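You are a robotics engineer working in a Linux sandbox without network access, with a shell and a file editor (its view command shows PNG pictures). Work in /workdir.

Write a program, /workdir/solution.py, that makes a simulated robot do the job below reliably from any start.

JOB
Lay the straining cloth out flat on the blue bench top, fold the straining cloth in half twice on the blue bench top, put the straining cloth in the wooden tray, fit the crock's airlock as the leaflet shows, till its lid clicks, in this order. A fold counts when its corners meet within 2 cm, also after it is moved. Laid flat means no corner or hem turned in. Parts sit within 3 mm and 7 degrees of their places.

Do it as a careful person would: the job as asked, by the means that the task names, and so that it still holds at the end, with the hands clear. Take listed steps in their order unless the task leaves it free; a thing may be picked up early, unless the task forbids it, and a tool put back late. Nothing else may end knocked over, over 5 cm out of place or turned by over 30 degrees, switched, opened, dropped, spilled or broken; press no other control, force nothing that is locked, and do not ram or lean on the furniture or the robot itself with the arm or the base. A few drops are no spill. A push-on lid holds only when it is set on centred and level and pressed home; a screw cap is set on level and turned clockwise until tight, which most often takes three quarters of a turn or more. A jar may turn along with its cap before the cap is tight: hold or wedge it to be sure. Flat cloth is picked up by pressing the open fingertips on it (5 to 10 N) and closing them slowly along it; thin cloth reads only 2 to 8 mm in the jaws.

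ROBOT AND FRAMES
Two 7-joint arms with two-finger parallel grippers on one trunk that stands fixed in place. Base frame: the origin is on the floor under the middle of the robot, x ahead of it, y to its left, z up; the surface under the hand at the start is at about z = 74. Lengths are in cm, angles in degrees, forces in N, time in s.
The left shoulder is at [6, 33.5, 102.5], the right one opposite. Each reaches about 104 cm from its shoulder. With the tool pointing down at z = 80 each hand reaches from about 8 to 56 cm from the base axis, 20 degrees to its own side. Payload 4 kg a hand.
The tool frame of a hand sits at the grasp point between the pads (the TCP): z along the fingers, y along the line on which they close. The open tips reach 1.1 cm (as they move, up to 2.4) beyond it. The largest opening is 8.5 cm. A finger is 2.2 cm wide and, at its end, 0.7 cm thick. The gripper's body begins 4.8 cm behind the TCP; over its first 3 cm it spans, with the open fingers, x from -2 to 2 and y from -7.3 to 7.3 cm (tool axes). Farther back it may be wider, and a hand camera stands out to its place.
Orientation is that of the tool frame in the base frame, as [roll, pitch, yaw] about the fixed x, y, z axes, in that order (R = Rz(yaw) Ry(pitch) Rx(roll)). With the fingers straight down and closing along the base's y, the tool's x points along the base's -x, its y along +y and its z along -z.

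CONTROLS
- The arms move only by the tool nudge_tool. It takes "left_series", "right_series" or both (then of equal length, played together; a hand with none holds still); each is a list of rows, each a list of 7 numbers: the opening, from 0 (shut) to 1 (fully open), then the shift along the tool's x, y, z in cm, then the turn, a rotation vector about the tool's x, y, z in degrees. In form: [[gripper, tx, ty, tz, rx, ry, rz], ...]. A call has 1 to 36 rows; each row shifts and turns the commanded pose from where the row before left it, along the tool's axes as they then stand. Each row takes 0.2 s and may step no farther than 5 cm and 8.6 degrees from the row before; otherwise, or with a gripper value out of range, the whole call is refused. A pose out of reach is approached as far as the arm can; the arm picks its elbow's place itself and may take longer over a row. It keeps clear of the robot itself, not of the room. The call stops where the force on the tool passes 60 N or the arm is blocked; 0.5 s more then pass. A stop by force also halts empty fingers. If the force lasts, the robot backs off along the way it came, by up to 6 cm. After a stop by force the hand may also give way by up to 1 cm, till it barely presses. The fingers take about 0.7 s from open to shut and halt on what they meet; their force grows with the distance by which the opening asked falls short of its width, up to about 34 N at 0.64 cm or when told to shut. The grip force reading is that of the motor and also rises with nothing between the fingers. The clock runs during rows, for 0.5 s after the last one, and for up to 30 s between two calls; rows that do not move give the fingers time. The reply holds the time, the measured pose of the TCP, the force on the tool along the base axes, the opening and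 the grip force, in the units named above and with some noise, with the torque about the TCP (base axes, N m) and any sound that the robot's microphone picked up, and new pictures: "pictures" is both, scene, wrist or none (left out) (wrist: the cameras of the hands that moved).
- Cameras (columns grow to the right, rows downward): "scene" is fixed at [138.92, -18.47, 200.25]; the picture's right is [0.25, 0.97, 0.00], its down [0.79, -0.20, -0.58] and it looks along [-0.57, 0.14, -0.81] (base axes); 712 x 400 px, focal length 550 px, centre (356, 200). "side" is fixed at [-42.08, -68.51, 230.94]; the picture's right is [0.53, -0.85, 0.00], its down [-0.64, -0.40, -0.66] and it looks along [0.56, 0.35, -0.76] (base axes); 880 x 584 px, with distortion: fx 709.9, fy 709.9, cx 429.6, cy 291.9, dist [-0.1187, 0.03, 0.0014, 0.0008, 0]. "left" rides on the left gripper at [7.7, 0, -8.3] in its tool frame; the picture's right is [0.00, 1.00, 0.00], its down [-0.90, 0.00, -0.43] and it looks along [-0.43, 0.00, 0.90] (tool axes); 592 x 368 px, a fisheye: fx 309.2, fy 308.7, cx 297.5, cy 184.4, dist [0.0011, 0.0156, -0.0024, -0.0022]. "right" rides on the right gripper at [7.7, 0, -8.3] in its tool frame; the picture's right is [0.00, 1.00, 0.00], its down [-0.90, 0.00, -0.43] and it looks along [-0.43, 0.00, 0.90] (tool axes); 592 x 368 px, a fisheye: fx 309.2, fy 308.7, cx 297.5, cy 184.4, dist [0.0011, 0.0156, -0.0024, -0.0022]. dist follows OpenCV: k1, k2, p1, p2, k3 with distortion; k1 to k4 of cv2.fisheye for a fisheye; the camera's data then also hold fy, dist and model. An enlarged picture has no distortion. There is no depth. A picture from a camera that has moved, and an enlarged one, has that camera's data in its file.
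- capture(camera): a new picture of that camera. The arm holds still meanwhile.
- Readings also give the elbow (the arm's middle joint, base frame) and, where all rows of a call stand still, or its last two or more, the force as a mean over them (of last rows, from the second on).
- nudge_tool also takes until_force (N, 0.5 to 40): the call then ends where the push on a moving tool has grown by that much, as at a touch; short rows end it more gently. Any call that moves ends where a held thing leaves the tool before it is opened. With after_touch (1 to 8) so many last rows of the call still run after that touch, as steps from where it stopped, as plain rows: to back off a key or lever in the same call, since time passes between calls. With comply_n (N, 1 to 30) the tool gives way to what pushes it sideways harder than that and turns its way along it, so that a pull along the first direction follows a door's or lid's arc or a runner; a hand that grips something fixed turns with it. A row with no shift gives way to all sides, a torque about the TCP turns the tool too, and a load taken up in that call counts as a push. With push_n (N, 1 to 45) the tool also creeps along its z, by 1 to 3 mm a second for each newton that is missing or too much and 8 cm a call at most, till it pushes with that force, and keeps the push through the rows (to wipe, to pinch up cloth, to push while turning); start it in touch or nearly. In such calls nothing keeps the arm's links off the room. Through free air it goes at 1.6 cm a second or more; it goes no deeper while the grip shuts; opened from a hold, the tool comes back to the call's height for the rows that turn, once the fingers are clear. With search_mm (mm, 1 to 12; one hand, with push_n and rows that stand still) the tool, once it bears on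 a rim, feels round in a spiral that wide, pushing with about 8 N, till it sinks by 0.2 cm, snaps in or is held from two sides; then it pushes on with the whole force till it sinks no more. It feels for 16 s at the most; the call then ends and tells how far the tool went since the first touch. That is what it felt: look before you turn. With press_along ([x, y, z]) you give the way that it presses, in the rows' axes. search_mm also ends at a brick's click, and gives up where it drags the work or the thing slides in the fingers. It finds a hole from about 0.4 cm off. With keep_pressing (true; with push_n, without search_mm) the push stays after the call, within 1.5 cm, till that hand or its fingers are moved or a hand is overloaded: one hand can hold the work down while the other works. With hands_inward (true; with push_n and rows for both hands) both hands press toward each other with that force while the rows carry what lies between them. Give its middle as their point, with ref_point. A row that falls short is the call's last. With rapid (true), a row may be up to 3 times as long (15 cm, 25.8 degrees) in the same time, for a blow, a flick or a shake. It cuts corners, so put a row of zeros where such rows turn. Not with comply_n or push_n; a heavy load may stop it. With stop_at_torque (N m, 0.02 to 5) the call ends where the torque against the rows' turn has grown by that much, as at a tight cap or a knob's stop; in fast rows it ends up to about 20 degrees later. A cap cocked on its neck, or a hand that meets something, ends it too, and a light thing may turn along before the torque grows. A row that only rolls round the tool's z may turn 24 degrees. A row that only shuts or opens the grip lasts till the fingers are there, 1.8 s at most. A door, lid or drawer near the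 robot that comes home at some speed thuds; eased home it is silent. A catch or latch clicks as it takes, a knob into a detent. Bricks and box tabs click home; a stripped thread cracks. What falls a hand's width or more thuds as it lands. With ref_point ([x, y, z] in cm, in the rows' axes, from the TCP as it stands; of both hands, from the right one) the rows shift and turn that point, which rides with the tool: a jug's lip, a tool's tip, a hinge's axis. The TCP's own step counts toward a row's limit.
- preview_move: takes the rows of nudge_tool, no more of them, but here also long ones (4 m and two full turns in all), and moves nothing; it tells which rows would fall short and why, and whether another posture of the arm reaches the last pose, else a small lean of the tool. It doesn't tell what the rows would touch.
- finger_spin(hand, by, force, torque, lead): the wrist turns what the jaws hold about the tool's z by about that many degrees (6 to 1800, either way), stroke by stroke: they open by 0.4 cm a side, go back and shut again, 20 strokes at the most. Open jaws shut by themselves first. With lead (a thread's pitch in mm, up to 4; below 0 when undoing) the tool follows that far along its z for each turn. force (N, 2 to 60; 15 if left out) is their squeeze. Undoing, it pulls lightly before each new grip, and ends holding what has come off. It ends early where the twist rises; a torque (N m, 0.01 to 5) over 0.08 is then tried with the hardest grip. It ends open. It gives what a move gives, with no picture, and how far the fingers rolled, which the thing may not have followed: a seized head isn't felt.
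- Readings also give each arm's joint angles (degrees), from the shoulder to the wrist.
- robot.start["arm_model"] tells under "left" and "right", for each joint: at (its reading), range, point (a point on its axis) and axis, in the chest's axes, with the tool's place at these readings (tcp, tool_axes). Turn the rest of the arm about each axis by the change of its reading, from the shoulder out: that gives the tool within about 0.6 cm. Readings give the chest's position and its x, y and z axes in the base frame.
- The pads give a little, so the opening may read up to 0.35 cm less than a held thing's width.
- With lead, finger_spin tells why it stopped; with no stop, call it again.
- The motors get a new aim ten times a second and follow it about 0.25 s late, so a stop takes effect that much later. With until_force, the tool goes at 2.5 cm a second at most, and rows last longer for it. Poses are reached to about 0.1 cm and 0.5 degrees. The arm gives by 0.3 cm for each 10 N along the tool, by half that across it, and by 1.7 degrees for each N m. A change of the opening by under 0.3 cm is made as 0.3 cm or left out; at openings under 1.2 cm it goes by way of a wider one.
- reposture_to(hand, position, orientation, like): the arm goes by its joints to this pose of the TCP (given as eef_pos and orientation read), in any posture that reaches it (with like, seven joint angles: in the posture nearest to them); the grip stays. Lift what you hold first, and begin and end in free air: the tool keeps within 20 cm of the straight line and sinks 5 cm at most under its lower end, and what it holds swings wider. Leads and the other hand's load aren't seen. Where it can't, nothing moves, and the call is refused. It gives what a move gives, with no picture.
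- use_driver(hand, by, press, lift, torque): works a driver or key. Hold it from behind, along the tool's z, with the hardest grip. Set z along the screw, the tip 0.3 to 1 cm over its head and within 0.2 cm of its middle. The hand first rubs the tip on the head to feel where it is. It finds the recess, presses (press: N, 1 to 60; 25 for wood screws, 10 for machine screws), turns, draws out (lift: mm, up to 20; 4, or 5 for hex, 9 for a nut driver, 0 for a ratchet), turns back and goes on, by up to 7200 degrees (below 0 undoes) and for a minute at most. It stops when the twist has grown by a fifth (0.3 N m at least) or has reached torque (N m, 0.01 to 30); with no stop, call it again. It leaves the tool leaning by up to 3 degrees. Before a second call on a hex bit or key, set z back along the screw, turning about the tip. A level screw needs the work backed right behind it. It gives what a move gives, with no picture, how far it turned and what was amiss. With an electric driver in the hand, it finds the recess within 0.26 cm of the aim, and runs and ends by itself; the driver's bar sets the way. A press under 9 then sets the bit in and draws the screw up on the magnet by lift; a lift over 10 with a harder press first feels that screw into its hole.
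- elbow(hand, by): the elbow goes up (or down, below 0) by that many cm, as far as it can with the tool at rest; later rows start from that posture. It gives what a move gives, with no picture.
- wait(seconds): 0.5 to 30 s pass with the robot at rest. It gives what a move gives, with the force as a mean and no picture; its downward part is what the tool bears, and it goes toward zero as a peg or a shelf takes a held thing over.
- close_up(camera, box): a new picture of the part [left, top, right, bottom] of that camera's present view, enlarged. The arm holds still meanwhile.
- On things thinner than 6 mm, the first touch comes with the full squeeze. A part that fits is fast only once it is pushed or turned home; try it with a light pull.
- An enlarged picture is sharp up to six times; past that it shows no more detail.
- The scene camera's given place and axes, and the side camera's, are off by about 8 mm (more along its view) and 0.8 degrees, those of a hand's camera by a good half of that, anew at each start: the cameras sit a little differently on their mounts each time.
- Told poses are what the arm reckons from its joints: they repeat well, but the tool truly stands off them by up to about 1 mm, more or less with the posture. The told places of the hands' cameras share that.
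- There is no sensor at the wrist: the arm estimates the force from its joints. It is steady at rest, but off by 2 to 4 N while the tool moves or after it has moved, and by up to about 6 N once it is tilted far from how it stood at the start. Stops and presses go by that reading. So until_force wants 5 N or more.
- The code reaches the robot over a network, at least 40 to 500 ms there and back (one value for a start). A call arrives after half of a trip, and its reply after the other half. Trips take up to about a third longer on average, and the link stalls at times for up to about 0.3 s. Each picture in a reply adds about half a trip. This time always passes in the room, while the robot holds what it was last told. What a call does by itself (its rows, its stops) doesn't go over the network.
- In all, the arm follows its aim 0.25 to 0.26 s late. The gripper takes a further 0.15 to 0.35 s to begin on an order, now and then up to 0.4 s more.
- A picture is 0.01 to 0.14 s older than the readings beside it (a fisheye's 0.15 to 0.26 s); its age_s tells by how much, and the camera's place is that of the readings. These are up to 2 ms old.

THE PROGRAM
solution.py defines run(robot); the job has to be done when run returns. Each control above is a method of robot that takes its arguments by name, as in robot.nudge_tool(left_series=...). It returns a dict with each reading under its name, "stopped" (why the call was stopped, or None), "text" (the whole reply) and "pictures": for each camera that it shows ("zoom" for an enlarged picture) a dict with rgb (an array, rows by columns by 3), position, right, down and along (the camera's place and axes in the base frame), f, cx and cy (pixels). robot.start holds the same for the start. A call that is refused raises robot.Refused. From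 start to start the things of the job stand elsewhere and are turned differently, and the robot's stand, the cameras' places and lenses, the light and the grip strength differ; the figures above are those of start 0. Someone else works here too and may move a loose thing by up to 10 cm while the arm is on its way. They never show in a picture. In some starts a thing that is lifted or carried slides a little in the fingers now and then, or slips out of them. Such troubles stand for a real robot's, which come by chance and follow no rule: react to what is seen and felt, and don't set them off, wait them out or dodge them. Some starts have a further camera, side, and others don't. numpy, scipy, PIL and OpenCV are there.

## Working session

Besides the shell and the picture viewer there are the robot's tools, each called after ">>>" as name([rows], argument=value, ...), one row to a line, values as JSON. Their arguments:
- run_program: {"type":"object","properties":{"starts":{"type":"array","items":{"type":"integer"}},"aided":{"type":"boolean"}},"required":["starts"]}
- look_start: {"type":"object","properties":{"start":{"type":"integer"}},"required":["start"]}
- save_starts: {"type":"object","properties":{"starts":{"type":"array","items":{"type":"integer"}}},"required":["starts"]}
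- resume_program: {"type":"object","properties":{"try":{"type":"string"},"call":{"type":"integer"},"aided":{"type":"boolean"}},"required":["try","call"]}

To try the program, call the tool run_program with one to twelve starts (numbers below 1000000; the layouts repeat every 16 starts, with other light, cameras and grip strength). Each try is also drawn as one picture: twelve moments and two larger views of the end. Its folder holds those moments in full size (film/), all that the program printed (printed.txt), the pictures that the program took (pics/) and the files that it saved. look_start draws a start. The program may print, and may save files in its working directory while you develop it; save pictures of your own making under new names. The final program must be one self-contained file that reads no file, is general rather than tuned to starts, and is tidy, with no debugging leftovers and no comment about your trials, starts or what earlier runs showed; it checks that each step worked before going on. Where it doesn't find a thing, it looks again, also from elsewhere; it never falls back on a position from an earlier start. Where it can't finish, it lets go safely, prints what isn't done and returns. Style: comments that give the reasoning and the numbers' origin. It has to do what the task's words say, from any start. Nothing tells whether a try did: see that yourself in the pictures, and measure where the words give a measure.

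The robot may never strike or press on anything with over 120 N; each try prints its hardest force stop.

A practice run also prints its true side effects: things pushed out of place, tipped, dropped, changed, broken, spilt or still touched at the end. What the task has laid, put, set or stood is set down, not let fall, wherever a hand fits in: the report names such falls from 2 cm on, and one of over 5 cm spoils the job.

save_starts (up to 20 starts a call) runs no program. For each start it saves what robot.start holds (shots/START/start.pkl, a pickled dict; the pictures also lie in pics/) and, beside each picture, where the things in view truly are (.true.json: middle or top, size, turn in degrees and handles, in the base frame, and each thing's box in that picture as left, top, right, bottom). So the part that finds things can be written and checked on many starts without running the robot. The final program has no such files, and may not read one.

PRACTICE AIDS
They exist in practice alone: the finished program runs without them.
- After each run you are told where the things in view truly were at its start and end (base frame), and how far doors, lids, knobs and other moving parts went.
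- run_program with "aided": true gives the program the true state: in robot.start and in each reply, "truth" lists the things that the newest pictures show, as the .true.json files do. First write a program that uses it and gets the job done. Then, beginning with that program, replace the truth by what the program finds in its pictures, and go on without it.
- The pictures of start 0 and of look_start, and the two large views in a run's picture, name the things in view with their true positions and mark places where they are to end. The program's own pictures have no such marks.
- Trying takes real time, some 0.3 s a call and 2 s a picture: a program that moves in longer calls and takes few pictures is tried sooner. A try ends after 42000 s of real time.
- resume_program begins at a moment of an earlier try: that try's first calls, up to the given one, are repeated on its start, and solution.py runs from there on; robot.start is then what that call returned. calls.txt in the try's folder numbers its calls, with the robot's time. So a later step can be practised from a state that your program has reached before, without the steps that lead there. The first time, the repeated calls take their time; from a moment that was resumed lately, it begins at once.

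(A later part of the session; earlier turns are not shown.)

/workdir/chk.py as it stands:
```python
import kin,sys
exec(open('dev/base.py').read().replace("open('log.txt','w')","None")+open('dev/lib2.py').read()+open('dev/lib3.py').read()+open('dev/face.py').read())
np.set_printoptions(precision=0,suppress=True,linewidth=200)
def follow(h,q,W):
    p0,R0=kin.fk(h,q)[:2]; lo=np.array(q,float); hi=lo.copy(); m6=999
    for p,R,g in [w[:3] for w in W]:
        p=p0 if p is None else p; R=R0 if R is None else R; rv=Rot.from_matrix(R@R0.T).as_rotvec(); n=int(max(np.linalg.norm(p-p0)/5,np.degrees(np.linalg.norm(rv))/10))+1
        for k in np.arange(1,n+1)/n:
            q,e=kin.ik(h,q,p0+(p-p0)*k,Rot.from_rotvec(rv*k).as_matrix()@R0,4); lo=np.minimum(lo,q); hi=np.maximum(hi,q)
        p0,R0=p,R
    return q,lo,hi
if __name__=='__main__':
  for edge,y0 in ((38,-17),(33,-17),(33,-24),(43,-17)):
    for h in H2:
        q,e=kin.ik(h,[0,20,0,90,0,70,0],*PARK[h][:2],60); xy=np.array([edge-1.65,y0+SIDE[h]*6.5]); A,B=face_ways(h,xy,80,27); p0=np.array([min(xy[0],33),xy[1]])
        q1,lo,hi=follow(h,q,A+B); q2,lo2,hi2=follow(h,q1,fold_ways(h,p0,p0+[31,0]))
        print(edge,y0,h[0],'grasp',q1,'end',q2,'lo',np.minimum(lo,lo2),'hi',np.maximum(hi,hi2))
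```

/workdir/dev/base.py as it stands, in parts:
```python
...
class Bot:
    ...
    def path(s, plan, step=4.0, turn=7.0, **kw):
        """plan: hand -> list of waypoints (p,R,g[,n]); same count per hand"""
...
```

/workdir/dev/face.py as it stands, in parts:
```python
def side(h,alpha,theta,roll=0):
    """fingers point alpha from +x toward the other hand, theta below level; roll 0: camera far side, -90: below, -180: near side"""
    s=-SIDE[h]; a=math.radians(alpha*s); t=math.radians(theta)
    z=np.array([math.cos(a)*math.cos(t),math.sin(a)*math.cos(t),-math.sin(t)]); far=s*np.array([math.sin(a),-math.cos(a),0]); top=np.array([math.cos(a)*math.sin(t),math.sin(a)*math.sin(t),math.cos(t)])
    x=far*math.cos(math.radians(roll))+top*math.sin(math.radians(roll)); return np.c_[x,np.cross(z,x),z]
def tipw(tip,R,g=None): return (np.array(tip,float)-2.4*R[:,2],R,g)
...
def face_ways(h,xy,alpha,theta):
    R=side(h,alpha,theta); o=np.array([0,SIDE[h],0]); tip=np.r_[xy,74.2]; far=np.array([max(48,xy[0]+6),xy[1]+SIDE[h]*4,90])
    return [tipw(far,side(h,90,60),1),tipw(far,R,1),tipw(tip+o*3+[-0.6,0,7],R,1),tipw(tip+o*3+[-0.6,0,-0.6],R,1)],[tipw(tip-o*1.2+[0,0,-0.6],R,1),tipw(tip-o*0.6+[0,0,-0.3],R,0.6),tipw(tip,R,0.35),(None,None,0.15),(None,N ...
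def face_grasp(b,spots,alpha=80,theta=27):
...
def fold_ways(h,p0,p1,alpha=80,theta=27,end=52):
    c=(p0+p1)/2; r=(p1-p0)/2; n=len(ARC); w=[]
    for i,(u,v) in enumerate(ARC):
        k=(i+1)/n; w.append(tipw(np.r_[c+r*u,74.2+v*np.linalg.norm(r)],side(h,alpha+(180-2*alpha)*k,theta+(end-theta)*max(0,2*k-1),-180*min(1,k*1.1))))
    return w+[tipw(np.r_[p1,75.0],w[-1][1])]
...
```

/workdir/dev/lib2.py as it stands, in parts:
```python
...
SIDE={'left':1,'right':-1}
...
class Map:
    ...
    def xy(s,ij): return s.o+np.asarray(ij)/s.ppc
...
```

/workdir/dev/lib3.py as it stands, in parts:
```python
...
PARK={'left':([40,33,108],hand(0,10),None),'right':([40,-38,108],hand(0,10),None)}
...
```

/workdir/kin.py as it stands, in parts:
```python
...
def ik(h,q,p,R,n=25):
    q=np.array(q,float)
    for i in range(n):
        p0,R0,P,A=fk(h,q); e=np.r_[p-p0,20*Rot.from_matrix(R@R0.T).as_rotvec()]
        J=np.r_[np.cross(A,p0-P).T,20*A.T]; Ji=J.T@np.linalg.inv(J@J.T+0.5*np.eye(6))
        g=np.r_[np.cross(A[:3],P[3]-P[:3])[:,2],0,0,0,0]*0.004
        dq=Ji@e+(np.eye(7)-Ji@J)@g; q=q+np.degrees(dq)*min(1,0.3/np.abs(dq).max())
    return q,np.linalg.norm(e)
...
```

```bash
cd /workdir; cat dev/e9.py dev/air.py dev/cal.py dev/sheet.py dev/main.py; cat mk.sh mock.py show.py mont.py
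```

```text
def cloth_job(b,T,idx):
    c=np.array(T['straining cloth']['centre']); k=np.array(T['cider crock']['centre']); tr=T['wooden tray_top']; X=idx%3
    yb=T['blue bench top_top']['top'][1]; edge=T['blue bench top_top']['top'][0]-34
    obst=[(t['centre'][0],t['centre'][1],t['size'][0]/2+(2 if t['tilt']>45 else 0),t['foot_top_z'][1]) for n,t in T.items() if 'foot_top_z' in t and 'tray' not in n and 'leaf' not in n]
    yl=min(y-r-(7.5 if top>80 else 4.5) for x,y,r,top in obst); yc=min(yl-CW/2,-5)
    obst=[o for o in obst if o[3]<88]+[(k[0],k[1],5.75,85),(k[0],k[1],3.5,87),(k[0],k[1],2,89.2)]
    a=wrap(tr['yaw']*4)/4; tc=np.array(tr['top'][:2]); ext=13.5*(abs(math.sin(math.radians(a)))+abs(math.cos(math.radians(a))))
    log('edge',edge,'yc',yc,'tray left',tc[1]+ext,'need',yc-CW/2-5)
    if tc[1]+ext>yc-CW/2-5:
        t2=np.array([max(tc[0],edge+16),max(yb-62+14,min(tc[1],yc-CW/2-6-13.5))])
        G=lambda tc,a,z:(np.r_[tc-dirv(a)*13.1,z],hand(a-90,0))
        b.go({'right':[(*G(tc,a,92),0.5),(*G(tc,a,77.6),0.5)]},turn=8.5)
        b.path({'right':[(None,None,0),(None,None,0,1),(*G(t2,0,77.7),0,10),(None,None,0.4),(*G(t2,0,92),0.4)]},step=2.5); st(b,'tray',['right']); tc=t2; a=0
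    AZ={h:0 for h in H2}
    def P(h,x,w,z,pref=10):
        tip=[x,yc+SIDE[h]*w/2,74+z]
        for t in sorted(range(-30,80),key=lambda t:abs(t-pref)):
            R=Rot.from_euler('y',-t,degrees=True).as_matrix()@hand(AZ[h],0)
            if 30<span(h,tip,R)<67: return at(tip,R)
        return at(tip,fit(h,tip,hand(0,50)))
    def width(): return np.linalg.norm((tip_of(b,'left')-tip_of(b,'right'))[:2])
    def abandon():
        log('LOST',gaps(b,H2)); w=min(width(),30)
        b.go({h:[P(h,edge+22,w,max(10,tip_of(b,h)[2]-74)),P(h,edge+22,w,10),P(h,edge+18,w,3)] for h in H2},step=3); let_go(b,H2)
    flat=False
    for n in range(6):
        pic,C,t=look_cloth(b,c if n==0 else [edge+22,yc],'pass%d'%n,20 if n==0 else 28,40 if n==0 else 55); c=np.array(t['centre'])
        M=Map(pic,c,30,75 if t['lies_open']<0.5 else 74.15); m,red=cloth_mask(M,c,edge-3); H=hems(M,m,red); area=m.sum()/100/CW/CL
        log(' SEEN %.2f'%area,*['L%.1f '%L+' '.join('(%.1f|%.1f)'%(blemish(e),np.linalg.norm(C[:,:2]-e[3],axis=1).min()) for e in E) for L,E in H])
        dd=[np.linalg.norm(C[i,:2]-C[j,:2]) for i,j in ((0,1),(3,2),(0,3),(1,2))]
        if t['lies_open']>=0.95 and min(dd[:2])>32.3 and min(dd[2:])>36.5: flat=True; break
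        if n==5: break
        L,E=max(H,key=lambda q:q[0]-sum(blemish(e) for e in q[1])*(area>0.5)); far=E[0][0][0]+E[1][0][0]>2*c[0] or area<0.5
        U=int(RNG.integers(3)>0); shake=int(RNG.integers(2)); gap=4.0; anchor=None; AZ={h:0 for h in H2}; out={h:np.array([0,SIDE[h]]) for h in H2}
        if area<0.5:
            cost,*two=pick_pair(*[sites(h,M,m,e[:2],4,obst) for h,e in zip(H2,E)]); spots={h:(q[1],q[4][1]) for h,q in zip(H2,two)}; inw={h:unit(c[:2]-spots[h][0]) for h in H2}; U=0
        else:
            spots={}; inw={}
            for h,(e,u,nn,corner) in zip(H2,E):
                ax=-unit(u+nn); v=np.array([-ax[1],ax[0]]); foot=np.array([-ax*(gap/2+0.7)+k*v for k in (-0.9,0,0.9)])
                xy=next((corner+ax*s for s in np.arange(gap/2+1.5,8,0.2) if M.at(m,corner+ax*s+foot).min()>0),corner+ax*5)
                az=wrap(2*(ang(ax)-90))/2; opts=[]
                for le in range(-20,50,5):
                    R=hand(az,le); d=span(h,np.r_[xy,74],R); opts.append((abs(le-15)*0.05+3*max(0,d-68.5,29-d)+2*max(0,1.5-clearance(tcp_for(xy,R,gap,74),R,gap,obst)),le))
                spots[h]=(xy,hand(az,min(opts)[1])); inw[h]=ax; AZ[h]=(-45 if far else 45)*SIDE[h]; out[h]=unit([1 if far else -1,SIDE[h]])
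            anchor=inw
        log(' PASS far',far,'U',U,'shake',shake)
        b.go({h:[(tcp_for(xy,R,4,93),fit(h,np.r_[xy,93],R),0.5)] for h,(xy,R) in spots.items()},step=4.9,turn=8.5)
        if not grab(b,spots,gap,inw,anchor,'heap' if area<0.5 else 'corner'): let_go(b,H2); continue
        w=min(max(width(),18),26); x0=np.mean([tip_of(b,h)[0] for h in H2]); xh=edge+10 if far else edge+40
        b.go({h:[(b.cmd[h][0]+[0,0,5],None,None),P(h,(x0+xh)/2,w,25),P(h,xh,w,39)] for h in H2},tol=0.8,turn=8.5)
        if not holding(b): abandon(); continue
        b.path({h:[(b.cmd[h][0]+[0,SIDE[h]*(33-w)/2,0],None,None)] for h in H2},step=0.5,until_force=6); w=abs(tip_of(b,'left')[1]-tip_of(b,'right')[1])-0.8
        log(' taut',round(w,1),gaps(b,H2))
        if not holding(b): abandon(); continue
        if shake:
            b.go({h:[P(h,xh,w,40)] for h in H2},tol=0.8)
            b.path({h:[(b.cmd[h][0]+[dx,0,dz],None,None) for dx,dz in ((-4,0),(0,0),(-4,0),(0,0),(-4,0),(0,0))]+[(None,None,None,3)] for h in H2},step=4.9)
        if far:
            xe=edge+38.5; b.go({h:[P(h,edge-4,w,38),P(h,edge-4,w,14)] for h in H2},step=3.5,tol=0.8)
            if not holding(b): b.go({h:[P(h,edge-4,w,38)] for h in H2}); abandon(); continue
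            b.path({h:[P(h,edge+3,w,4.5),P(h,xe-1,w,4),P(h,xe,w,2.5),P(h,xe,w,0.4)] for h in H2},step=2.5)
        else:
            xe=edge+5.5; b.go({h:[P(h,xe+41,w,39),(None,None,None,2)] for h in H2},tol=0.8,step=2.5)
            b.path({h:[P(h,xe+s,w,z,0) for s,z in ((35,33),(20,21),(7,8),(1,4),(0,2.5),(0,0.4))] for h in H2},step=2.5)
        log(' laid',gaps(b,H2))
        if U: unpinch(b,H2,gap+0.6,out)
        else: let_go(b,H2,3.4,out)
    log('FLAT',flat,n,b.elb-yb-62)
    if t['lies_open']<0.88: return
    for q in range(4):
        if C[q,2]>75.0:
            inn=unit(c[:2]-C[q,:2]); xy=C[q,:2]-inn*0.2; h='left' if xy[1]>c[1] else 'right'; R=fit(h,np.r_[xy,74],hand(0,0))
            b.go({h:[at(np.r_[xy+inn*4,84],R,0),at(np.r_[xy+inn*4,74.7],R,0)]},step=4.9,turn=8.5); b.path({h:[at(np.r_[xy,74.6],R,0),at(np.r_[xy,74.2],R,0)]},step=1.5)
            b.path({h:[(None,None,None,7)]},push_n=8,press_along=[float(x) for x in R.T@[0,0,-1]]); b.path({h:[(b.cmd[h][0]+[0,0,12],None,None)]})
            pic,C2,t=look_cloth(b,[edge+22,yc],'iron'); log('IRON',C[q],C2[q]); C=C2; break
    i,j,k,l=near_far(C); spots={}; inw={}
    mids={'left':(C[i,:2]+C[k,:2])/2,'right':(C[j,:2]+C[l,:2])/2}; lat=unit(mids['left']-mids['right']); gap=4.4
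    for h in H2:
        inw[h]=-lat*SIDE[h]; xy=mids[h]+inw[h]*1.4; az=ang(inw[h]); spots[h]=(xy,hand(az,lean_for(h,np.r_[xy,74],az,0,hi=70) or 0))
    b.go({h:[(tcp_for(xy,R,4,93),fit(h,np.r_[xy,93],R),0.5)] for h,(xy,R) in spots.items()},step=4.9,turn=8.5)
    if not grab(b,spots,gap,inw,None,'mid1'): return
    w=width(); x0=tip_of(b,'left')[0]
    def Q(h,x,z): tip=[x,yc+SIDE[h]*w/2,74+z]; return at(tip,fit(h,tip,hand(-90*SIDE[h],0)))
    cur=lay_curve(19.3); xend=edge+4
    b.go({h:[Q(h,x0,10),Q(h,x0,cur[0][1]),Q(h,xend+cur[0][0],cur[0][1]),(None,None,None,2)] for h in H2},step=2.5,tol=0.8)
    b.path({h:[Q(h,xend+s,z) for s,z in cur[1:]] for h in H2},step=2); log(' laid',gaps(b,H2)); let_go(b,H2,2.0)
    pic,C,t=look_cloth(b,[edge+14,yc],'fold1',22,44); log('FOLD1',np.round(C[0]-C[3],1),np.round(C[1]-C[2],1))
    if max(np.linalg.norm(C[0]-C[3]),np.linalg.norm(C[1]-C[2]))>6: return
    lp,rp=((0,3),(1,2)) if C[0,1]>C[1,1] else ((1,2),(0,3))
    A=(C[lp[0],:2]+C[lp[1],:2])/2; B=(C[rp[0],:2]+C[rp[1],:2])/2; lat=unit(A-B); fw=np.array([lat[1],-lat[0]])
    hem=(A+B)/2; short=min((C[q,:2]-hem)@fw for q in range(4))
    spots={'left':(hem-fw*17.3,hand(ang(-fw),-10)),'right':(hem+fw*(short-1.5),hand(ang(fw),0))}; inw={'left':fw*0.3,'right':-fw*0.3}
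    for h,pref in (('left',-12),('right',0)):
        xy,R=spots[h]; spots[h]=(xy,hand(az_of(R),lean_for(h,np.r_[xy,74],az_of(R),pref,hi=70) or 0))
    b.go({'left':[([40,20,100],hand(-90,0),0.5),(tcp_for(spots['left'][0]+[0,12],spots['left'][1],4,90),spots['left'][1],0.5)],'right':[(tcp_for(*spots['right'],4,z),spots['right'][1],0.5) for z in (95,88)]},step=4.9,turn=8.5)
    grab(b,spots,float(RNG.choice([5.2,6.6])),inw,None,'mid2',need=0.36,push=int(RNG.choice([6,9])))
    t0={h:tip_of(b,h) for h in H2}; cur=lay_curve(17.2,2); roll=Rot.from_rotvec(np.r_[fw,0]*-20,degrees=True).as_matrix()
    def S(h,y,z): tip=np.r_[t0[h][:2]+lat*y,74+z]; return at(tip,fit(h,tip,(roll if h=='left' else np.eye(3))@spots[h][1],hi=69.5))
    b.go({h:[(b.cmd[h][0]+[0,0,3],None,None),S(h,0,9),S(h,-2,cur[0][1]),S(h,12-cur[0][0],cur[0][1]),(None,None,None,2)] for h in H2},step=2.5,tol=0.8); log(' hang2',gaps(b,H2)); cl(b,' hanging')
    b.path({h:[S(h,12-s,z+0.2) for s,z in cur[1:]] for h in H2},step=2); log(' laid',gaps(b,H2)); let_go(b,H2,2.2)
    b.go({'left':[([40,20,100],hand(-90,0),0.5)]},step=4.9,turn=8.5)
    pic,C,t=look_cloth(b,[edge+14,yc+3],'fold2',16,32)
    spread=lambda C:np.linalg.norm(C[:,None]-C[None],axis=2).max()
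    log('FOLD2',round(spread(C),1),np.round(C-C.mean(0),1).tolist(),t['corners'])
    if spread(C)>8: return
    K=np.mean(t['corners'],0)[:2]; gap=7.0; h='right'
    xy=K+lat*(3.8 if X==2 else 0); ax=fw if X==0 else lat; R=hand(ang(ax)-90,0)
    grab(b,{h:(xy,R)},gap,{h:np.zeros(2)},None,'carry%d'%X,need=0.7,push=9)
    U=lambda p,z,R:at(np.r_[p,74+z],fit(h,np.r_[p,74+z],R)); R2=Rot.from_euler('z',a-ang(fw),degrees=True).as_matrix()@R
    if X<2:
        b.go({h:[U(xy,3,R),U(xy,13,R),U(tc,13,R2)]},step=2.5); log(' carry',gaps(b,[h])); cl(b,' hanging')
        b.path({h:[U(tc,1.0,R2)]},step=1.5); cl(b,' held')
    else:
        end=tc+dirv(a+90)*3.8
        b.go({h:[U(xy,3,R),U(xy-lat*4,18,R),U(end-dirv(a+90)*17,18,R2)]},step=2.5); log(' carry',gaps(b,[h])); cl(b,' hanging')
        b.path({h:[U(end-dirv(a+90)*17,14,R2),U(end-dirv(a+90)*8,8,R2),U(end,4,R2),U(end,1.0,R2)]},step=2); cl(b,' held')
    unpinch(b,[h],7,None)
    pic,C,t=look_cloth(b,tc,'tray',16,32); log('TRAY',round(spread(C),1),np.round(C-C.mean(0),1).tolist(),t['corners'],t['top_z'])
PART={'ring':dict(name='green neck ring',r=2.75,h=1.1,rings=(2.75,1.98),low=1.0,sink=2.3),
 'bung':dict(name='rubber bung',r=1.75,h=2.8,rings=(1.75,0.52),low=1.25,sink=1.5),
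 'cup':dict(name='airlock cup',r=1.7,h=6.4,rings=(1.7,1.4),low=3.0,sink=2.2),
 'float':dict(name='yellow float',r=0.9,h=4.0,rings=(0.9,),low=1.2,sink=2.6),
 'lid':dict(name='red airlock lid',r=2.05,h=2.2,rings=(2.05,),low=1.8,sink=0.8)}
def circle_fit(pic,c,radii,reach=0.8,dz=0.0):
    """centre and height of concentric circles near c"""
    th=np.arange(0,360,5); N=np.array([dirv(t) for t in th]); O=pic['position']; ppc=40
    M=Map(pic,c,max(radii)*1.15+reach+0.3,c[2],ppc); f=np.log(cv2.GaussianBlur(M.im.astype(np.float32),(0,0),1.0)+20)
    gi,gj=np.gradient(f,axis=(0,1)); S=np.dstack([(gi*gi).sum(2),(gi*gj).sum(2),(gj*gj).sum(2)]); S=S/(S[...,0]+S[...,2]+0.0004)[...,None]
    A=cv2.GaussianBlur(np.dstack([S[...,0]-S[...,2],2*S[...,1]]),(0,0),1.0); W=np.c_[N[:,0]**2-N[:,1]**2,2*N[:,0]*N[:,1]]
    def score(C,k):
        ij=M.ij(C[:,None]+np.concatenate([N*r*k for r in radii])[None]).astype(np.float32)
        return (cv2.remap(A,ij[...,1],ij[...,0],cv2.INTER_LINEAR)*np.tile(W,(len(radii),1))).sum(2).mean(1)
    def grid(c,r,s): g=np.arange(-r,r+1e-6,s); return c+np.stack(np.meshgrid(g,g),-1).reshape(-1,2)
    best=None
    for z in (np.arange(-dz,dz+1e-6,0.1) if dz else [0]):
        k=(O[2]-c[2])/(O[2]-c[2]-z); C=grid(np.array(c[:2]),reach,0.04); s=score(C,k)
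        C=grid(C[s.argmax()],0.04,0.01); s=score(C,k)
        if best is None or s.max()>best[0]: best=(s.max(),np.r_[O[:2]+(C[s.argmax()]-O[:2])/k,c[2]+z])
    return best[1],best[0]
def grip_pose(top,R,P):
    s=R[:,2].copy(); s[2]=0
    return at(np.array(top)+s*1.3-[0,0,P['low']],R,None,2*P['r'])[0]+[0,0,0]
def room(p,R,gap,obst,yb,edge):
    B=hand_balls(gap); Q=p+B[:,:3]@R.T
    return min(clearance(p,R,gap,obst),(yb+62-Q[:,1]-B[:,3]).min(),(edge+42+0.5*(Q[:,2]-74)-Q[:,0]-B[:,3]).min())
def strain(h,p,R):
    w=p-30.95*R[:,2]-shoulder(h); d=np.linalg.norm(w)
    return max(0,d-69,30-d)+0.2*max(0,abs(wrap(ang(w)-az_of(R)))-140)
def view_pose(P,R,dist,off=0):
    a=math.radians(25.5+off); return np.array(P)-R@(np.array([7.7,0,-8.3])+dist*np.array([-math.sin(a),0,math.cos(a)]))
def text(b): return ' / '.join(l[:300] for l in b.last['text'].split('\n') if not l.startswith(('left_','right_','time','chest')))
def air_job(b,T,idx):
    h='left'; yb=T['blue bench top_top']['top'][1]; edge=T['blue bench top_top']['top'][0]-34
    b.go({'right':[PARK['right']],'left':[cam_pose([56,yb+34,122],0)]},step=4.9,turn=8.5)
    T.update(truth(rec('parts',b.r.capture(camera=h))))
    entry=89.2; seat=(1.8,1.45); zseat=89.2
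    def tr(r,name):
        T.update(truth(r)); t=T[name]; return np.array(t['centre']),t
    for key,P in PART.items():
        c,t=np.array(T[P['name']]['centre']),T[P['name']]; k=np.array(T['cider crock']['centre']); lying=t['tilt']>45; w=2*P['r']; g=min(8.5,w+1.6)
        obst=[(q['centre'][0],q['centre'][1],q['size'][0]/2+(2 if q['tilt']>45 else 0),q['foot_top_z'][1]) for n,q in T.items() if 'foot_top_z' in q and n not in (P['name'],'cider crock','wooden tray','airlock leaflet')]+[(k[0],k[1],5.75,85),(k[0],k[1],3.5,87),(k[0],k[1],2,89.2)]
        top=np.r_[c[:2],74+P['h']]; end=np.r_[k[:2],entry+P['h']+1.5]; opts=[]
        if lying:
            Ms=[]
            b.go({h:[up(b,h,100),cam_pose([c[0]-2,c[1],102],0)]},step=4.9,turn=8.5); pic,r=zoomed(b,h,c,6,'lying')
            M=Map(pic,c,5,75.7,20); br,gr,f=chroma(M.im); lab,_=ndi.label(br<(np.median(br)+br[100,100])/2); Q=M.xy(np.argwhere((lab==lab[100,100])&(abs(gr-gr[100,100])<0.15)))
            u=np.linalg.svd(Q-Q.mean(0),full_matrices=False)[2][0]; s=(Q-Q.mean(0))@u; u=u*np.sign(s.max()+s.min()); s=(Q-Q.mean(0))@u
            tip=Q.mean(0)+u*s.max(); log('LYING',ang(u),tip,s.max(),s.min(),t); top=np.r_[tip-u*6.4,75.7]
            for le in range(20,55,5):
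                R=hand(ang(-u),-le); p=np.r_[tip-u*4.6,75.6]-R[:,2]*(tip_len(w)-0.7)
                for az2 in range(-60,61,20):
                    R2=hand(az2,90-le); opts.append((3*strain(h,p,R)+3*strain(h,end,R2)+2*max(0,1.5-room(p,R,g,obst,yb,edge))+0.02*abs(le-40)+0.01*abs(az2),R,R2,p,le,ang(-u)))
        else:
            for le in (0,10,15,20,25,30,35,40,-15,-20,-25,-30):
                ends=[]
                for az2 in range(-165,166,15):
                    R2=hand(az2,le); q=grip_pose(end,R2,P); ends.append((3*strain(h,q,R2)+2*max(0,1.5-room(q,R2,g,[],yb,edge))+0.004*abs(az2),az2))
                c2,az2=min(ends)
                for az in range(-120,121,15):
                    R=hand(az,le); p=grip_pose(top,R,P)
                    opts.append((c2+3*strain(h,p,R)+3*strain(h,p+[0,0,20],R)+2*max(0,1.5-room(p,R,g,obst,yb,edge))+0.03*abs(le-10)+0.5*(le<0)+0.003*abs(az-az2),R,hand(az2,le),p,le,az))
        cost,R,R2,p,le,az=min(opts,key=lambda o:o[0]); log('PART',key,'cost %.1f'%cost,'lean',le,'az',az,'az2',round(az_of(R2)),'t',b.last['time'])
        way=lambda R0,R1:hand((az_of(R0)+az_of(R1))/2,15)
        hi=np.r_[p[:2],102]
        b.go({h:[up(b,h,102),((b.cmd[h][0]+hi)/2,way(b.cmd[h][1],R),g/8.5),(hi,fit(h,hi,R),None),(p+[0,0,9],R,None),(None,None,None)]},step=4.9,turn=8.5)
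        if not lying:
            pic,r=zoomed(b,h,top,4.5,key+'_bench'); c,t=tr(r,P['name']); top=np.r_[c[:2],top[2]]; f,s=circle_fit(pic,top,P['rings']); f2,s2=circle_fit(pic,top,P['rings'],dz=0.6)
            log(' bench fit',(f-top).round(2),round(s,2),(f2-top).round(2),round(s2,2)); top=f; p=grip_pose(top,R,P)
        b.go({h:[(p+[0,0,4],R,None),(p,R,None)]},step=1.5,tol=0.3)
        b.path({h:[(None,None,(w+0.5)/8.5),(None,None,max(0,w-0.7)/8.5),(None,None,None,2)]}); log(' grip',gaps(b,[h]),b.last['left_contact_force'])
        p0,R0=b.pose(h); held=R0.T@(top-p0)
        axis=R0.T@(np.r_[-u,0] if lying else [0,0,1]); R2=Rot.align_vectors([[0,0,1]],[R2@axis])[0].as_matrix()@R2
        def place(top): return np.array(top)-R2@held
        zc=max(entry+P['h']+2.5,0); back=-np.r_[dirv(az_of(R2)),0]*(5 if abs(le)<=25 and not lying else 9)*(1 if le>=0 or lying else -0.0); look=place(np.r_[k[:2],zc])+back
        hi=np.r_[p[:2],look[2]]
        b.go({h:[(p+[0,0,3],None,None),(hi,fit(h,hi,R),None),((hi+look)/2,Rot.from_rotvec(Rot.from_matrix(R2@R.T).as_rotvec()/2).as_matrix()@R if abs(az_of(R)-az_of(R2))<170 else way(R,R2),None),(look,R2,None),(None,None,None)]},step=3.5,turn=7,tol=0.3); log(' carried',gaps(b,[h]))
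        p1,R1=b.pose(h); e=p1+R1@held; pic,r=zoomed(b,h,e,P['r']+1.5,key+'_held'); c,t=tr(r,P['name'])
        f,s=circle_fit(pic,e,P['rings'],dz=0.6); f0,s0=circle_fit(pic,e,P['rings']); log(' held fit',(f-e).round(2),round(s,2),(f0-e).round(2),round(s0,2),'true',(c-e).round(2),t['tilt'],t['foot_top_z'],'e',e.round(2))
        held=R1.T@(np.r_[f0[:2],e[2]]-p1)
        k=np.array(T['cider crock']['centre']); e=np.r_[k[:2],zseat]; pic,r=zoomed(b,h,e,4,key+'_seat'); k,t=tr(r,'cider crock'); e=np.r_[k[:2],zseat]
        f,s=circle_fit(pic,e,seat); f2,s2=circle_fit(pic,e,seat,dz=0.8); log(' seat fit',(f-e).round(2),round(s,2),(f2-e).round(2),round(s2,2))
        def sunk(): p,Rm=b.pose(h); return entry-((p+Rm@held)[2]-P['h'])
        b.go({h:[(place(np.r_[f[:2],zc]),None,None),(place(np.r_[f[:2],entry+P['h']+0.6]),None,None),(None,None,None)]},step=2,tol=0.3)
        p1,R1=b.pose(h); d=f[:2]-(p1+R1@held)[:2]; log(' aim off',d.round(2))
        b.path({h:[(b.cmd[h][0]+np.r_[d,0],None,None),(b.cmd[h][0]+np.r_[d,-0.6-P['sink']-0.3],None,None)]},step=0.25,until_force=6)
        log(' down %.2f'%sunk(),b.last['left_contact_force'],gaps(b,[h]),text(b)); pa=[float(x) for x in R2.T@[0,0,-1]]
        if sunk()<0.25:
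            b.path({h:[(None,None,None,5)]},push_n=10,search_mm=4,press_along=pa); log(' search %.2f'%sunk(),b.last['left_contact_force'],text(b))
        if key in ('bung','cup','lid'):
            for F in (12,22):
                b.path({h:[(None,None,None,7)]},push_n=F,press_along=pa); log(' push',F,'%.2f'%sunk(),b.last['left_contact_force'],text(b))
            b.path({h:[(b.pose(h)[0],None,None)]})
        pic,r=zoomed(b,h,np.r_[f[:2],entry],5,key+'_in'); c,t=tr(r,P['name']); log(' in',c,t['tilt'],t['foot_top_z'],T['cider crock']['centre'])
        b.path({h:[(None,None,(w+1.2)/8.5),(None,None,None,2),(b.cmd[h][0]-R2[:,2]*2+[0,0,2],None,None),(b.cmd[h][0]+[0,0,5]+back,None,None),(None,None,None)]},step=2)
        pic,r=zoomed(b,h,np.r_[f[:2],entry],5,key+'_set'); c,t=tr(r,P['name']); log(' set',c,t['tilt'],t['foot_top_z'],T['cider crock']['centre'])
        if key in ('bung','cup','lid') and t['tilt']<15:
            R3=R2 if not lying and le>=0 else fit(h,np.r_[c[:2],98],hand(az_of(R2) if le>=0 else 0,10)); zt=t['foot_top_z'][1]
            b.go({h:[(b.cmd[h][0]+[0,0,2],R3,0),(tcp_for(c[:2],R3,0,zt+2),R3,0),(tcp_for(c[:2],R3,0,zt+0.3),R3,0)]},step=3,tol=0.3)
            for F in (10,25,40,45):
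                b.path({h:[(None,None,None,8)]},push_n=F,press_along=[float(x) for x in R3.T@[0,0,-1]]); log(' press',F,'tip z %.2f'%(b.pose(h)[0][2]+2.4*R3[2,2]-1.1*abs(R3[2,0])),b.last['left_contact_force'],text(b))
            b.path({h:[(b.cmd[h][0]+[0,0,3],None,1),(b.cmd[h][0]+[-5,0,5],None,1),(None,None,None)]},step=2)
            pic,r=zoomed(b,h,np.r_[f[:2],entry],5,key+'_pressed'); c,t=tr(r,P['name']); log(' pressed',c,t['tilt'],t['foot_top_z'],T['cider crock']['centre'])
        if np.linalg.norm(c[:2]-np.array(T['cider crock']['centre'][:2]))>1: log('FAILED',key); return
        if key=='bung': entry=zseat=t['foot_top_z'][1]; seat=P['rings']
        if key=='cup': entry=t['foot_top_z'][1]; zseat=entry-0.6; seat=P['rings']
        if key=='float': entry=zseat
    log('END',b.last['time'],b.elb-yb-62)
from scipy.optimize import least_squares
def corrected(pic,fix):
    q=dict(pic); A=np.c_[pic['right'],pic['down'],pic['along']]
    q['position']=pic['position']+A@fix[:3]
    q['right'],q['down'],q['along']=(A@Rot.from_rotvec(fix[3:],degrees=True).as_matrix()).T
    return q
def axes(pic): return np.c_[pic['right'],pic['down'],pic['along']]
def texture(im):
    f=np.log(cv2.GaussianBlur(im.astype(np.float32),(0,0),0.8)+12); g=f[...,0]*0.5+f[...,1]*0.5
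    return np.clip(128+110*(g-cv2.GaussianBlur(g,(0,0),10)),0,255).astype(np.uint8)
def usable(pic,M):
    m=np.full(pic['rgb'].shape,255,np.uint8); m[235:,90:230]=0; m[235:,365:505]=0; m[310:]=0
    q=dict(pic,rgb=m); return cv2.erode(Map(q,M.o+M.im.shape[0]/M.ppc/2,M.im.shape[0]/M.ppc/2,75,M.ppc).im[...,0],disk(9))>250
def calibrate(pics,c,half=32,ppc=7):
    maps=[Map(p,c,half,75,ppc) for p in pics]; G=[texture(M.im) for M in maps]; ok=[usable(p,M) for p,M in zip(pics,maps)]
    tracks=[]; lk=dict(winSize=(15,15),maxLevel=3)
    for i in range(len(pics)):
        p0=cv2.goodFeaturesToTrack(G[i],120,0.02,8,mask=ok[i].astype(np.uint8),blockSize=7)
        D=np.full((len(p0),len(pics),3),np.nan)
        for j,pic in enumerate(pics):
            p1,s1,_=cv2.calcOpticalFlowPyrLK(G[i],G[j],p0,None,**lk); p2,s2,_=cv2.calcOpticalFlowPyrLK(G[j],G[i],p1,None,**lk)
            xy=maps[j].xy(p1[:,0,::-1]); good=(s1&s2).ravel().astype(bool)&(np.linalg.norm(p2-p0,axis=2).ravel()<0.4)&(maps[j].at(ok[j],xy)>0)
            d=(np.c_[xy,np.full(len(xy),75.)]-pic['position'])@axes(pic); D[good,j]=(d/np.linalg.norm(d,axis=1)[:,None])[good]
        tracks.append(D)
    D=np.concatenate(tracks); seen=~np.isnan(D[...,0]); D=np.nan_to_num(D)[seen.sum(1)>=2]; seen=seen[seen.sum(1)>=2]
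    def miss(fix):
        Q=[corrected(p,fix) for p in pics]; O=np.array([q['position'] for q in Q]); U=np.einsum('vab,nvb->nva',np.array([axes(q) for q in Q]),D)
        N=(np.eye(3)-U[...,None]*U[...,None,:])*seen[...,None,None]
        A=N.sum(1); r=np.einsum('nvab,vb->na',N,O); A[:,2,2]+=1e-4; r[:,2]+=1e-4*75
        X=np.linalg.solve(A,r[...,None])[...,0]
        return np.einsum('nvab,nvb->nva',N,X[:,None]-O[None]),X
    fix=np.zeros(6)
    for scale in (0.5,0.2,0.08,0.05,0.04):
        e=np.linalg.norm(miss(fix)[0],axis=2).max(1); w=1/(1+(e/scale)**2)
        fix=least_squares(lambda f:np.r_[(miss(f)[0]*w[:,None,None]).ravel()/0.15,f/0.4],fix).x
    e,X=miss(fix); e=np.linalg.norm(e,axis=2).max(1)
    return fix,int((e<0.06).sum()),len(e),X[e<0.06]
def hems(M,m,red):
    """the two stripes, longest first: (length, [(end, along, toward hem, corner)] left end first)"""
    from scipy.cluster.hierarchy import linkage,fcluster
    P=M.xy(np.argwhere(red[::2,::2])*2); Z=linkage(P,'single')
    lab=fcluster(Z,max(4.5,Z[-1,2]-0.01),'distance'); res=[]
    rim=M.xy(max(cv2.findContours(m.astype(np.uint8),cv2.RETR_EXTERNAL,cv2.CHAIN_APPROX_NONE)[0],key=len)[:,0,::-1]); mid=M.xy(np.argwhere(m).mean(0))
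    for k in set(lab):
        Q=P[lab==k]
        if len(Q)<15: continue
        D=np.linalg.norm(Q[:,None]-Q[None],axis=2); i,j=np.unravel_index(D.argmax(),D.shape); e=[]
        for q in (i,j):
            near=Q[D[q]<7]; u=np.linalg.svd(near-near.mean(0))[2][0]; u=u*np.sign(u@(Q[q]-near.mean(0))+1e-6)
            s=(near-Q[q])@u; a=near[s>s.max()-1.5].mean(0); a=a+u*((near-a)@u).max()
            n=np.array([-u[1],u[0]]); n=n*np.sign(n@(Q.mean(0)-mid)+1e-6)
            c=rim[np.linalg.norm(rim-a-2*n,axis=1)<max(5.5,np.linalg.norm(rim-a-2*n,axis=1).min()+0.5)]
            e.append((a,u,n,c[((c-a)@(u+n)).argmax()]))
        res.append((D[i,j],sorted(e,key=lambda p:-p[0][1])))
    return sorted(res,key=lambda r:-r[0])
def blemish(e):
    """how far a corner is from where a clean one lies: 3.9 cm beyond the middle of the stripes' end"""
    a,u,n,c=e; return np.linalg.norm(c-a-3.9*n)
def run(robot):
    global RNG
    b=Bot(robot); T=truth(robot.start)
    c=np.array(T['straining cloth']['centre']); RNG=np.random.default_rng(int(c[0]*10+c[1]*77)%1000)
    unwind(b); survey(b,T)
    k=np.array(T['cider crock']['centre']); idx=int(np.argmin(np.linalg.norm(np.array(CROCKS)-k[:2],axis=1))); log('layout',idx,b.last['time'])
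    (air_job if idx in (2,7,9,13) else cloth_job)(b,T,idx)
cat dev/base.py dev/lib2.py dev/cal.py dev/sheet.py dev/lib3.py dev/e9.py dev/air.py dev/main.py > solution.py
# dry run of solution.py against a kinematic mock: catches exceptions and refused rows
import sys,pickle,json,glob,numpy as np,os
from scipy.spatial.transform import Rotation as Rot
os.makedirs('/tmp/mock',exist_ok=True)
src=open('solution.py').read()
o=pickle.load(open('runs/004_start3/survey.pkl','rb')); d=pickle.load(open('shots/3/start.pkl','rb'))
T=[]
for q in o: T+=q.get('truth',[])
RC=dict(pickle.load(open('runs/006_start3/rec.pkl','rb'))); R11=dict(pickle.load(open('runs/011_start3/rec.pkl','rb')))
os.chdir('/tmp/mock')
class R:
    class Refused(Exception): pass
    def __init__(s):
        s.start=dict(d,truth=T); s.st=dict(s.start); s.t=0
    def nudge_tool(s,**k):
        for h in('left','right'):
            rows=k.get(h+'_series')
            if not rows: continue
            assert len(rows)<=36; json.dumps(rows)
            p=np.array(s.st[h+'_eef_pos']); M=Rot.from_euler('xyz',s.st[h+'_orientation'],degrees=True)
            for r in rows:
                assert 0<=r[0]<=1 and np.linalg.norm(r[1:4])<=5 and np.linalg.norm(r[4:])<=8.6,r
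                p=p+M.apply(r[1:4]); M=M*Rot.from_rotvec(r[4:],degrees=True)
            s.st[h+'_eef_pos']=list(np.round(p,2)); s.st[h+'_orientation']=list(M.as_euler('xyz',degrees=True)); s.st[h+'_finger_gap']=max(0.2,r[0]*8.5); n=len(rows)
        s.st['time']=round(s.st['time']+n*0.2+0.7,1); return dict(s.st)
    def capture(s,camera): return dict(s.st,pictures=RC['A'+camera]['pictures'] if camera in('left','right') else {})
    def close_up(s,camera,box):
        tag=sys._getframe(2).f_locals.get('tag',''); tag={'pass0':'heap','iron':'pass3'}.get(tag,tag)
        if tag in R11: return R11[tag]
        return dict(s.st,pictures=RC['Aleft']['pictures']|{'zoom':RC['Aleft']['pictures']['left']})
    def wait(s,seconds): return dict(s.st)
if len(sys.argv)>1: src=src.replace("log('layout'",'idx='+sys.argv[1]+";log('layout'")
if len(sys.argv)>2: T=[dict(t,tilt=90) if 'cup' in t['name'] else t for t in T]
src=src.replace('log(\'FAILED\',key); return','pass')
g={}; exec(compile(src,'/workdir/solution.py','exec'),g); r=R(); g['run'](r); print('ok',r.st['time'])
import sys,pickle,glob
exec(open('dev/base.py').read().replace("open('log.txt','w')","None")+open('dev/lib2.py').read()); from mont import *
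run=sys.argv[1]; tags=sys.argv[2].split(','); half=float(sys.argv[3]); px=int(sys.argv[4]); cols=int(sys.argv[5])
ims=[];labs=[]
ds=sorted(glob.glob('runs/%s_*'%run),key=lambda d:int(d.split('start')[1].split('_')[0]))
for tag in tags:
  for d in ds:
    try: R=dict(pickle.load(open(d+'/rec.pkl','rb')))
    except Exception: R={}
    labs.append(d.split('start')[1]+' '+tag)
    if tag not in R: ims.append(np.zeros((px,px,3),np.uint8)); continue
    r=R[tag]; t=cloth(r); M=Map(list(r['pictures'].values())[0],t['centre'],half,ppc=px/2/half); im=M.im[:,:,::-1].copy()
    for i,q in enumerate(t['own_corners']): cv2.circle(im,M.ij(q[:2])[::-1].astype(int),2,[(255,0,255),(255,0,0),(0,160,0),(0,0,0)][i],-1)
    ims.append(im)
mont(ims,cols,'v/a.png',1,labs)
import sys, cv2, numpy as np
def mont(files, cols, out, scale=1.0, labels=None):
    ims=[cv2.imread(f) if isinstance(f,str) else f for f in files]
    ims=[cv2.resize(i,None,fx=scale,fy=scale,interpolation=cv2.INTER_AREA if scale<1 else cv2.INTER_CUBIC) for i in ims]
    h=max(i.shape[0] for i in ims); w=max(i.shape[1] for i in ims)
    rows=(len(ims)+cols-1)//cols
    M=np.zeros((rows*h,cols*w,3),np.uint8)
    for k,i in enumerate(ims):
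        i=i.copy()
        lab=labels[k] if labels else (files[k].split('/')[-1] if isinstance(files[k],str) else str(k))
        cv2.putText(i,str(lab),(4,16),0,0.5,(0,255,255),1)
        M[k//cols*h:k//cols*h+i.shape[0],k%cols*w:k%cols*w+i.shape[1]]=i
    cv2.imwrite(out,M)
if __name__=='__main__':
    mont(sys.argv[4:],int(sys.argv[2]),sys.argv[1],float(sys.argv[3]))
```

View /workdir/start0/pics/000_scene.png

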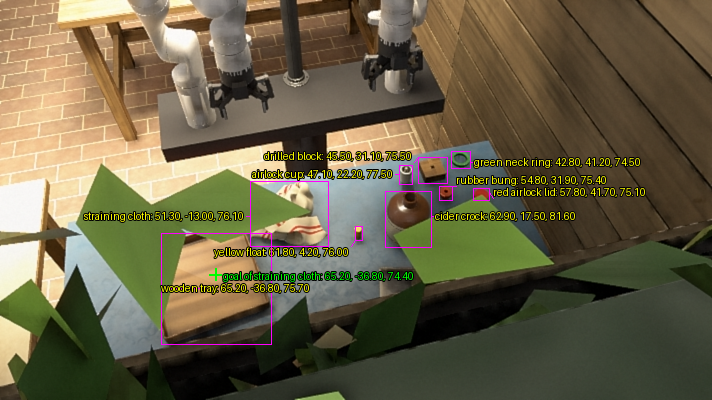

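View /workdir/start0/pics/000_side.png

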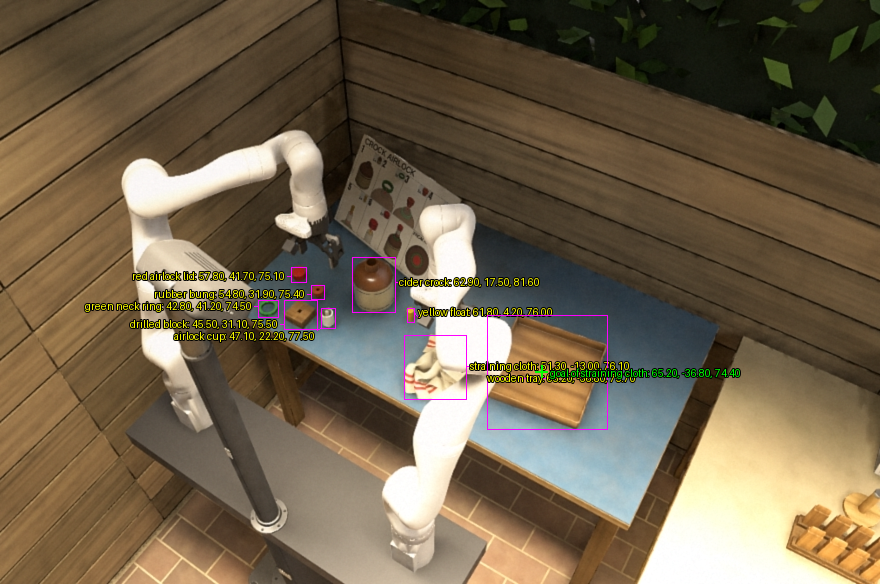

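```bash
cd /workdir; cat > /tmp/c2.py <<'E'
import sys; sys.path.insert(0,'/workdir')
exec(open('chk.py').read().split("if __name__")[0])
for edge,y0 in ((38,-17),(33,-17),(33,-24),(43,-17)):
  for al in (80,90):
    h='left'
    q,e=kin.ik(h,[0,20,0,90,0,70,0],*PARK[h][:2],60); xy=np.array([edge-1.65,y0+SIDE[h]*6.5]); A,B=face_ways(h,xy,al,27); p0=np.array([min(xy[0],33),xy[1]])
    A=[tipw([58,xy[1]+14,95],side(h,90,60),1),tipw([55,xy[1]+4,92],side(h,90,27),1)]+A[1:]
    out=[]
    for w in A+B[:1]:
        q,lo,hi=follow(h,q,[w]); out.append(q)
    q2,lo2,hi2=follow(h,q,fold_ways(h,p0,p0+[31,0],al))
    print(edge,y0,al,*out,'end',q2,lo2,hi2,sep='\n  ')
E
python3 /tmp/c2.py | head -60; grep -n "" runs/013_start3/calls.txt | sed -n 60,70p | cut -c1-200
```

```text
38
  -17
  80
  [  9.  37.  -9.  77. -27.  61.  -3.]
  [ -5.  50. -27.  95. -66.  46.  40.]
  [  -6.   45.  -31.  118. -102.   36.   74.]
  [  14.   56.  -14.  138. -132.   62.  110.]
  [  18.   69.   -8.  134. -132.   71.  115.]
  [  24.   68.   -9.  130. -137.   69.  110.]
  end
  [  25.   69.   13.   54.  -57.   64. -162.]
  [  11.   45.  -14.   54. -137.   48. -162.]
  [ 26.  69.  14. 136. -57.  69. 110.]
38
  -17
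  90
  [  9.  37.  -9.  77. -27.  61.  -3.]
  [ -5.  50. -27.  95. -66.  46.  40.]
  [ -4.  47. -26. 109. -79.  43.  57.]
  [   8.   55.  -16.  130. -113.   52.  100.]
  [  12.   67.   -9.  126. -115.   60.  107.]
  [  19.   66.  -10.  122. -120.   59.  103.]
  end
  [  27.   64.   12.   65.  -62.   54. -163.]
  [  13.   45.  -11.   65. -121.   51. -163.]
  [ 28.  66.  14. 130. -62.  60. 103.]
33
  -17
  80
  [  9.  37.  -9.  77. -27.  61.  -3.]
  [ -5.  50. -27.  95. -66.  46.  40.]
  [  -6.   45.  -31.  118. -102.   36.   74.]
  [  19.   59.  -14.  146. -140.   71.  118.]
  [  23.   74.   -8.  141. -138.   81.  122.]
  [  29.   71.   -9.  136. -144.   78.  116.]
  end
  [  26.   66.   12.   59.  -58.   61. -160.]
  [  11.   45.  -15.   59. -144.   48. -160.]
  [ 29.  71.  13. 138. -58.  78. 116.]
33
  -17
  90
  [  9.  37.  -9.  77. -27.  61.  -3.]
  [ -5.  50. -27.  95. -66.  46.  40.]
  [ -4.  47. -26. 109. -79.  43.  57.]
  [  11.   56.  -16.  138. -122.   57.  111.]
  [  16.   70.   -9.  134. -123.   66.  117.]
  [  22.   68.  -10.  130. -127.   65.  112.]
  end
  [  28.   62.   12.   69.  -63.   52. -160.]
  [  13.   45.  -12.   69. -127.   51. -161.]
  [ 28.  68.  13. 133. -63.  65. 112.]
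33
  -24
  80
  [ 15.  39. -10.  72. -25.  59. -11.]
  [  0.  53. -32.  90. -64.  38.  36.]
  [  -1.   49.  -38.  114. -114.   27.   81.]
  [  31.   56.  -16.  139. -150.   67.  111.]
  [  35.   70.   -9.  134. -148.   77.  112.]
60:60 159.4 s capture
61:61 163.0 s nudge_tool
62:62 166.4 s nudge_tool
63:63 167.4 s nudge_tool
64:64 167.5 s close_up
65:65 171.4 s nudge_tool
66:66 172.4 s nudge_tool
67:67 175.8 s nudge_tool
68:68 176.0 s capture
69:69 176.2 s close_up
70:70 177.1 s nudge_tool
```

```bash
cd /workdir; python3 - <<'E'
s=open('dev/face.py').read()
s=s.replace("return [tipw(far,side(h,90,60),1),tipw(far,R,1),","return [tipw([58,xy[1]+SIDE[h]*14,95],side(h,90,60),1),tipw([55,xy[1]+SIDE[h]*4,92],side(h,90,27),1),tipw(far,R,1),")
open('dev/face.py','w').write(s)
E
cat dev/base.py dev/lib2.py dev/cal.py dev/sheet.py dev/lib3.py dev/face.py dev/x0.py dev/x2.py > solution.py; python3 chk.py; python3 -c "import ast;ast.parse(open('solution.py').read())"
```

```text
38 -17 l grasp [  27.   67.   -3.  131. -135.   73.  107.] end [  26.   69.   13.   54.  -57.   64. -162.] lo [  -7.   -3.  -31.   54. -137.   36. -162.] hi [ 27.  69.  14. 138.  -0.  73. 115.]
38 -17 r grasp [-39.  65.  -1. 126. -67.  57. 101.] end [  -4.   64.   14.   65.  -49.   76. -135.] lo [ -43.   -2.   -6.   65.  -69.   54. -135.] hi [ -3.  67.  16. 130.  -2.  85. 103.]
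33 -17 l grasp [  32.   70.   -3.  138. -141.   82.  112.] end [  26.   67.   12.   59.  -58.   62. -160.] lo [  -7.   -3.  -31.   59. -144.   36. -160.] hi [ 32.  74.  14. 146.  -0.  82. 122.]
33 -17 r grasp [-45.  67.  -1. 133. -66.  53. 110.] end [  -4.   63.   14.   69.  -49.   74. -133.] lo [ -49.   -2.   -6.   69.  -68.   49. -133.] hi [ -3.  69.  15. 134.  -2.  85. 111.]
33 -24 l grasp [  43.   66.   -4.  131. -150.   76.  103.] end [  31.   71.   13.   49.  -57.   62. -169.] lo [  -2.   -3.  -38.   49. -152.   27. -169.] hi [ 43.  71.  14. 139.  -0.  77. 112.]
33 -24 r grasp [-53.  65.   1. 124. -51.  58.  98.] end [ -10.   64.   14.   65.  -46.   79. -131.] lo [ -55.   -2.   -3.   63.  -53.   55. -131.] hi [ -8.  66.  16. 125.  -2.  93.  99.]
43 -17 l grasp [  22.   65.   -4.  124. -128.   65.  100.] end [  25.   69.   13.   54.  -57.   64. -162.] lo [  -7.   -3.  -31.   54. -134.   36. -162.] hi [ 26.  69.  14. 136.  -0.  69. 107.]
43 -17 r grasp [-34.  64.  -1. 119. -68.  61.  93.] end [  -4.   64.   14.   65.  -49.   76. -135.] lo [ -39.   -2.   -6.   65.  -69.   58. -135.] hi [ -3.  66.  16. 130.  -2.  85.  94.]
```

>>> resume_program(try="011_start3", call=64, aided=true)

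```text
start 3: the program ran to its end; ended at 217 s after 24 calls; force stops 0; side effects: none; picture: runs/014_start3/film.png
truly, at the start (base frame, cm): straining cloth middle [57.8, -1.9, 76.2], its own corners [[50.2, 4.1, 74.1], [47.2, -5.3, 76.2], [59.1, -11.5, 74.1], [57.9, 4.8, 76.3]], 23% lying open; blue bench top top [72.0, -4.9, 74.0], turned -90.0 degrees; wooden tray top [62.3, -39.1, 74.4], turned -114.0 degrees; cider crock middle [71.4, 21.3, 81.6], turned -75.0 degrees; green neck ring middle [47.1, 11.1, 74.5], turned 108.0 degrees; rubber bung middle [60.1, 36.0, 75.4], turned -54.0 degrees; airlock cup middle [64.5, 46.6, 77.5], turned 21.0 degrees; yellow float middle [51.4, 26.3, 76.0], turned -74.0 degrees; red airlock lid middle [53.3, 46.1, 75.1], turned -59.0 degrees; wooden tray middle [62.3, -39.1, 75.7], turned -114.0 degrees; drilled block middle [45.5, 36.1, 75.5], turned -90.0 degrees
truly, at the end (base frame, cm): straining cloth middle [58.3, -16.5, 74.4], its own corners [[66.3, -7.5, 74.9], [66.2, -6.7, 74.4], [66.2, -7.2, 74.1], [66.2, -8.7, 76.1]], 26% lying open; blue bench top top [72.0, -4.9, 74.0], turned -90.0 degrees; wooden tray top [62.4, -47.0, 74.4], turned -90.0 degrees; cider crock middle [71.4, 21.3, 81.6], turned -75.0 degrees; green neck ring middle [47.1, 11.1, 74.5], turned 108.0 degrees; rubber bung middle [60.1, 36.0, 75.4], turned -54.0 degrees; airlock cup middle [64.5, 46.6, 77.5], turned 21.0 degrees; yellow float middle [51.4, 26.3, 76.0], turned -74.0 degrees; red airlock lid middle [53.3, 46.1, 75.1], turned -59.0 degrees; drilled block middle [45.5, 36.1, 75.5], turned -90.0 degrees; wooden tray middle [62.4, -47.0, 75.7], turned -90.0 degrees
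```

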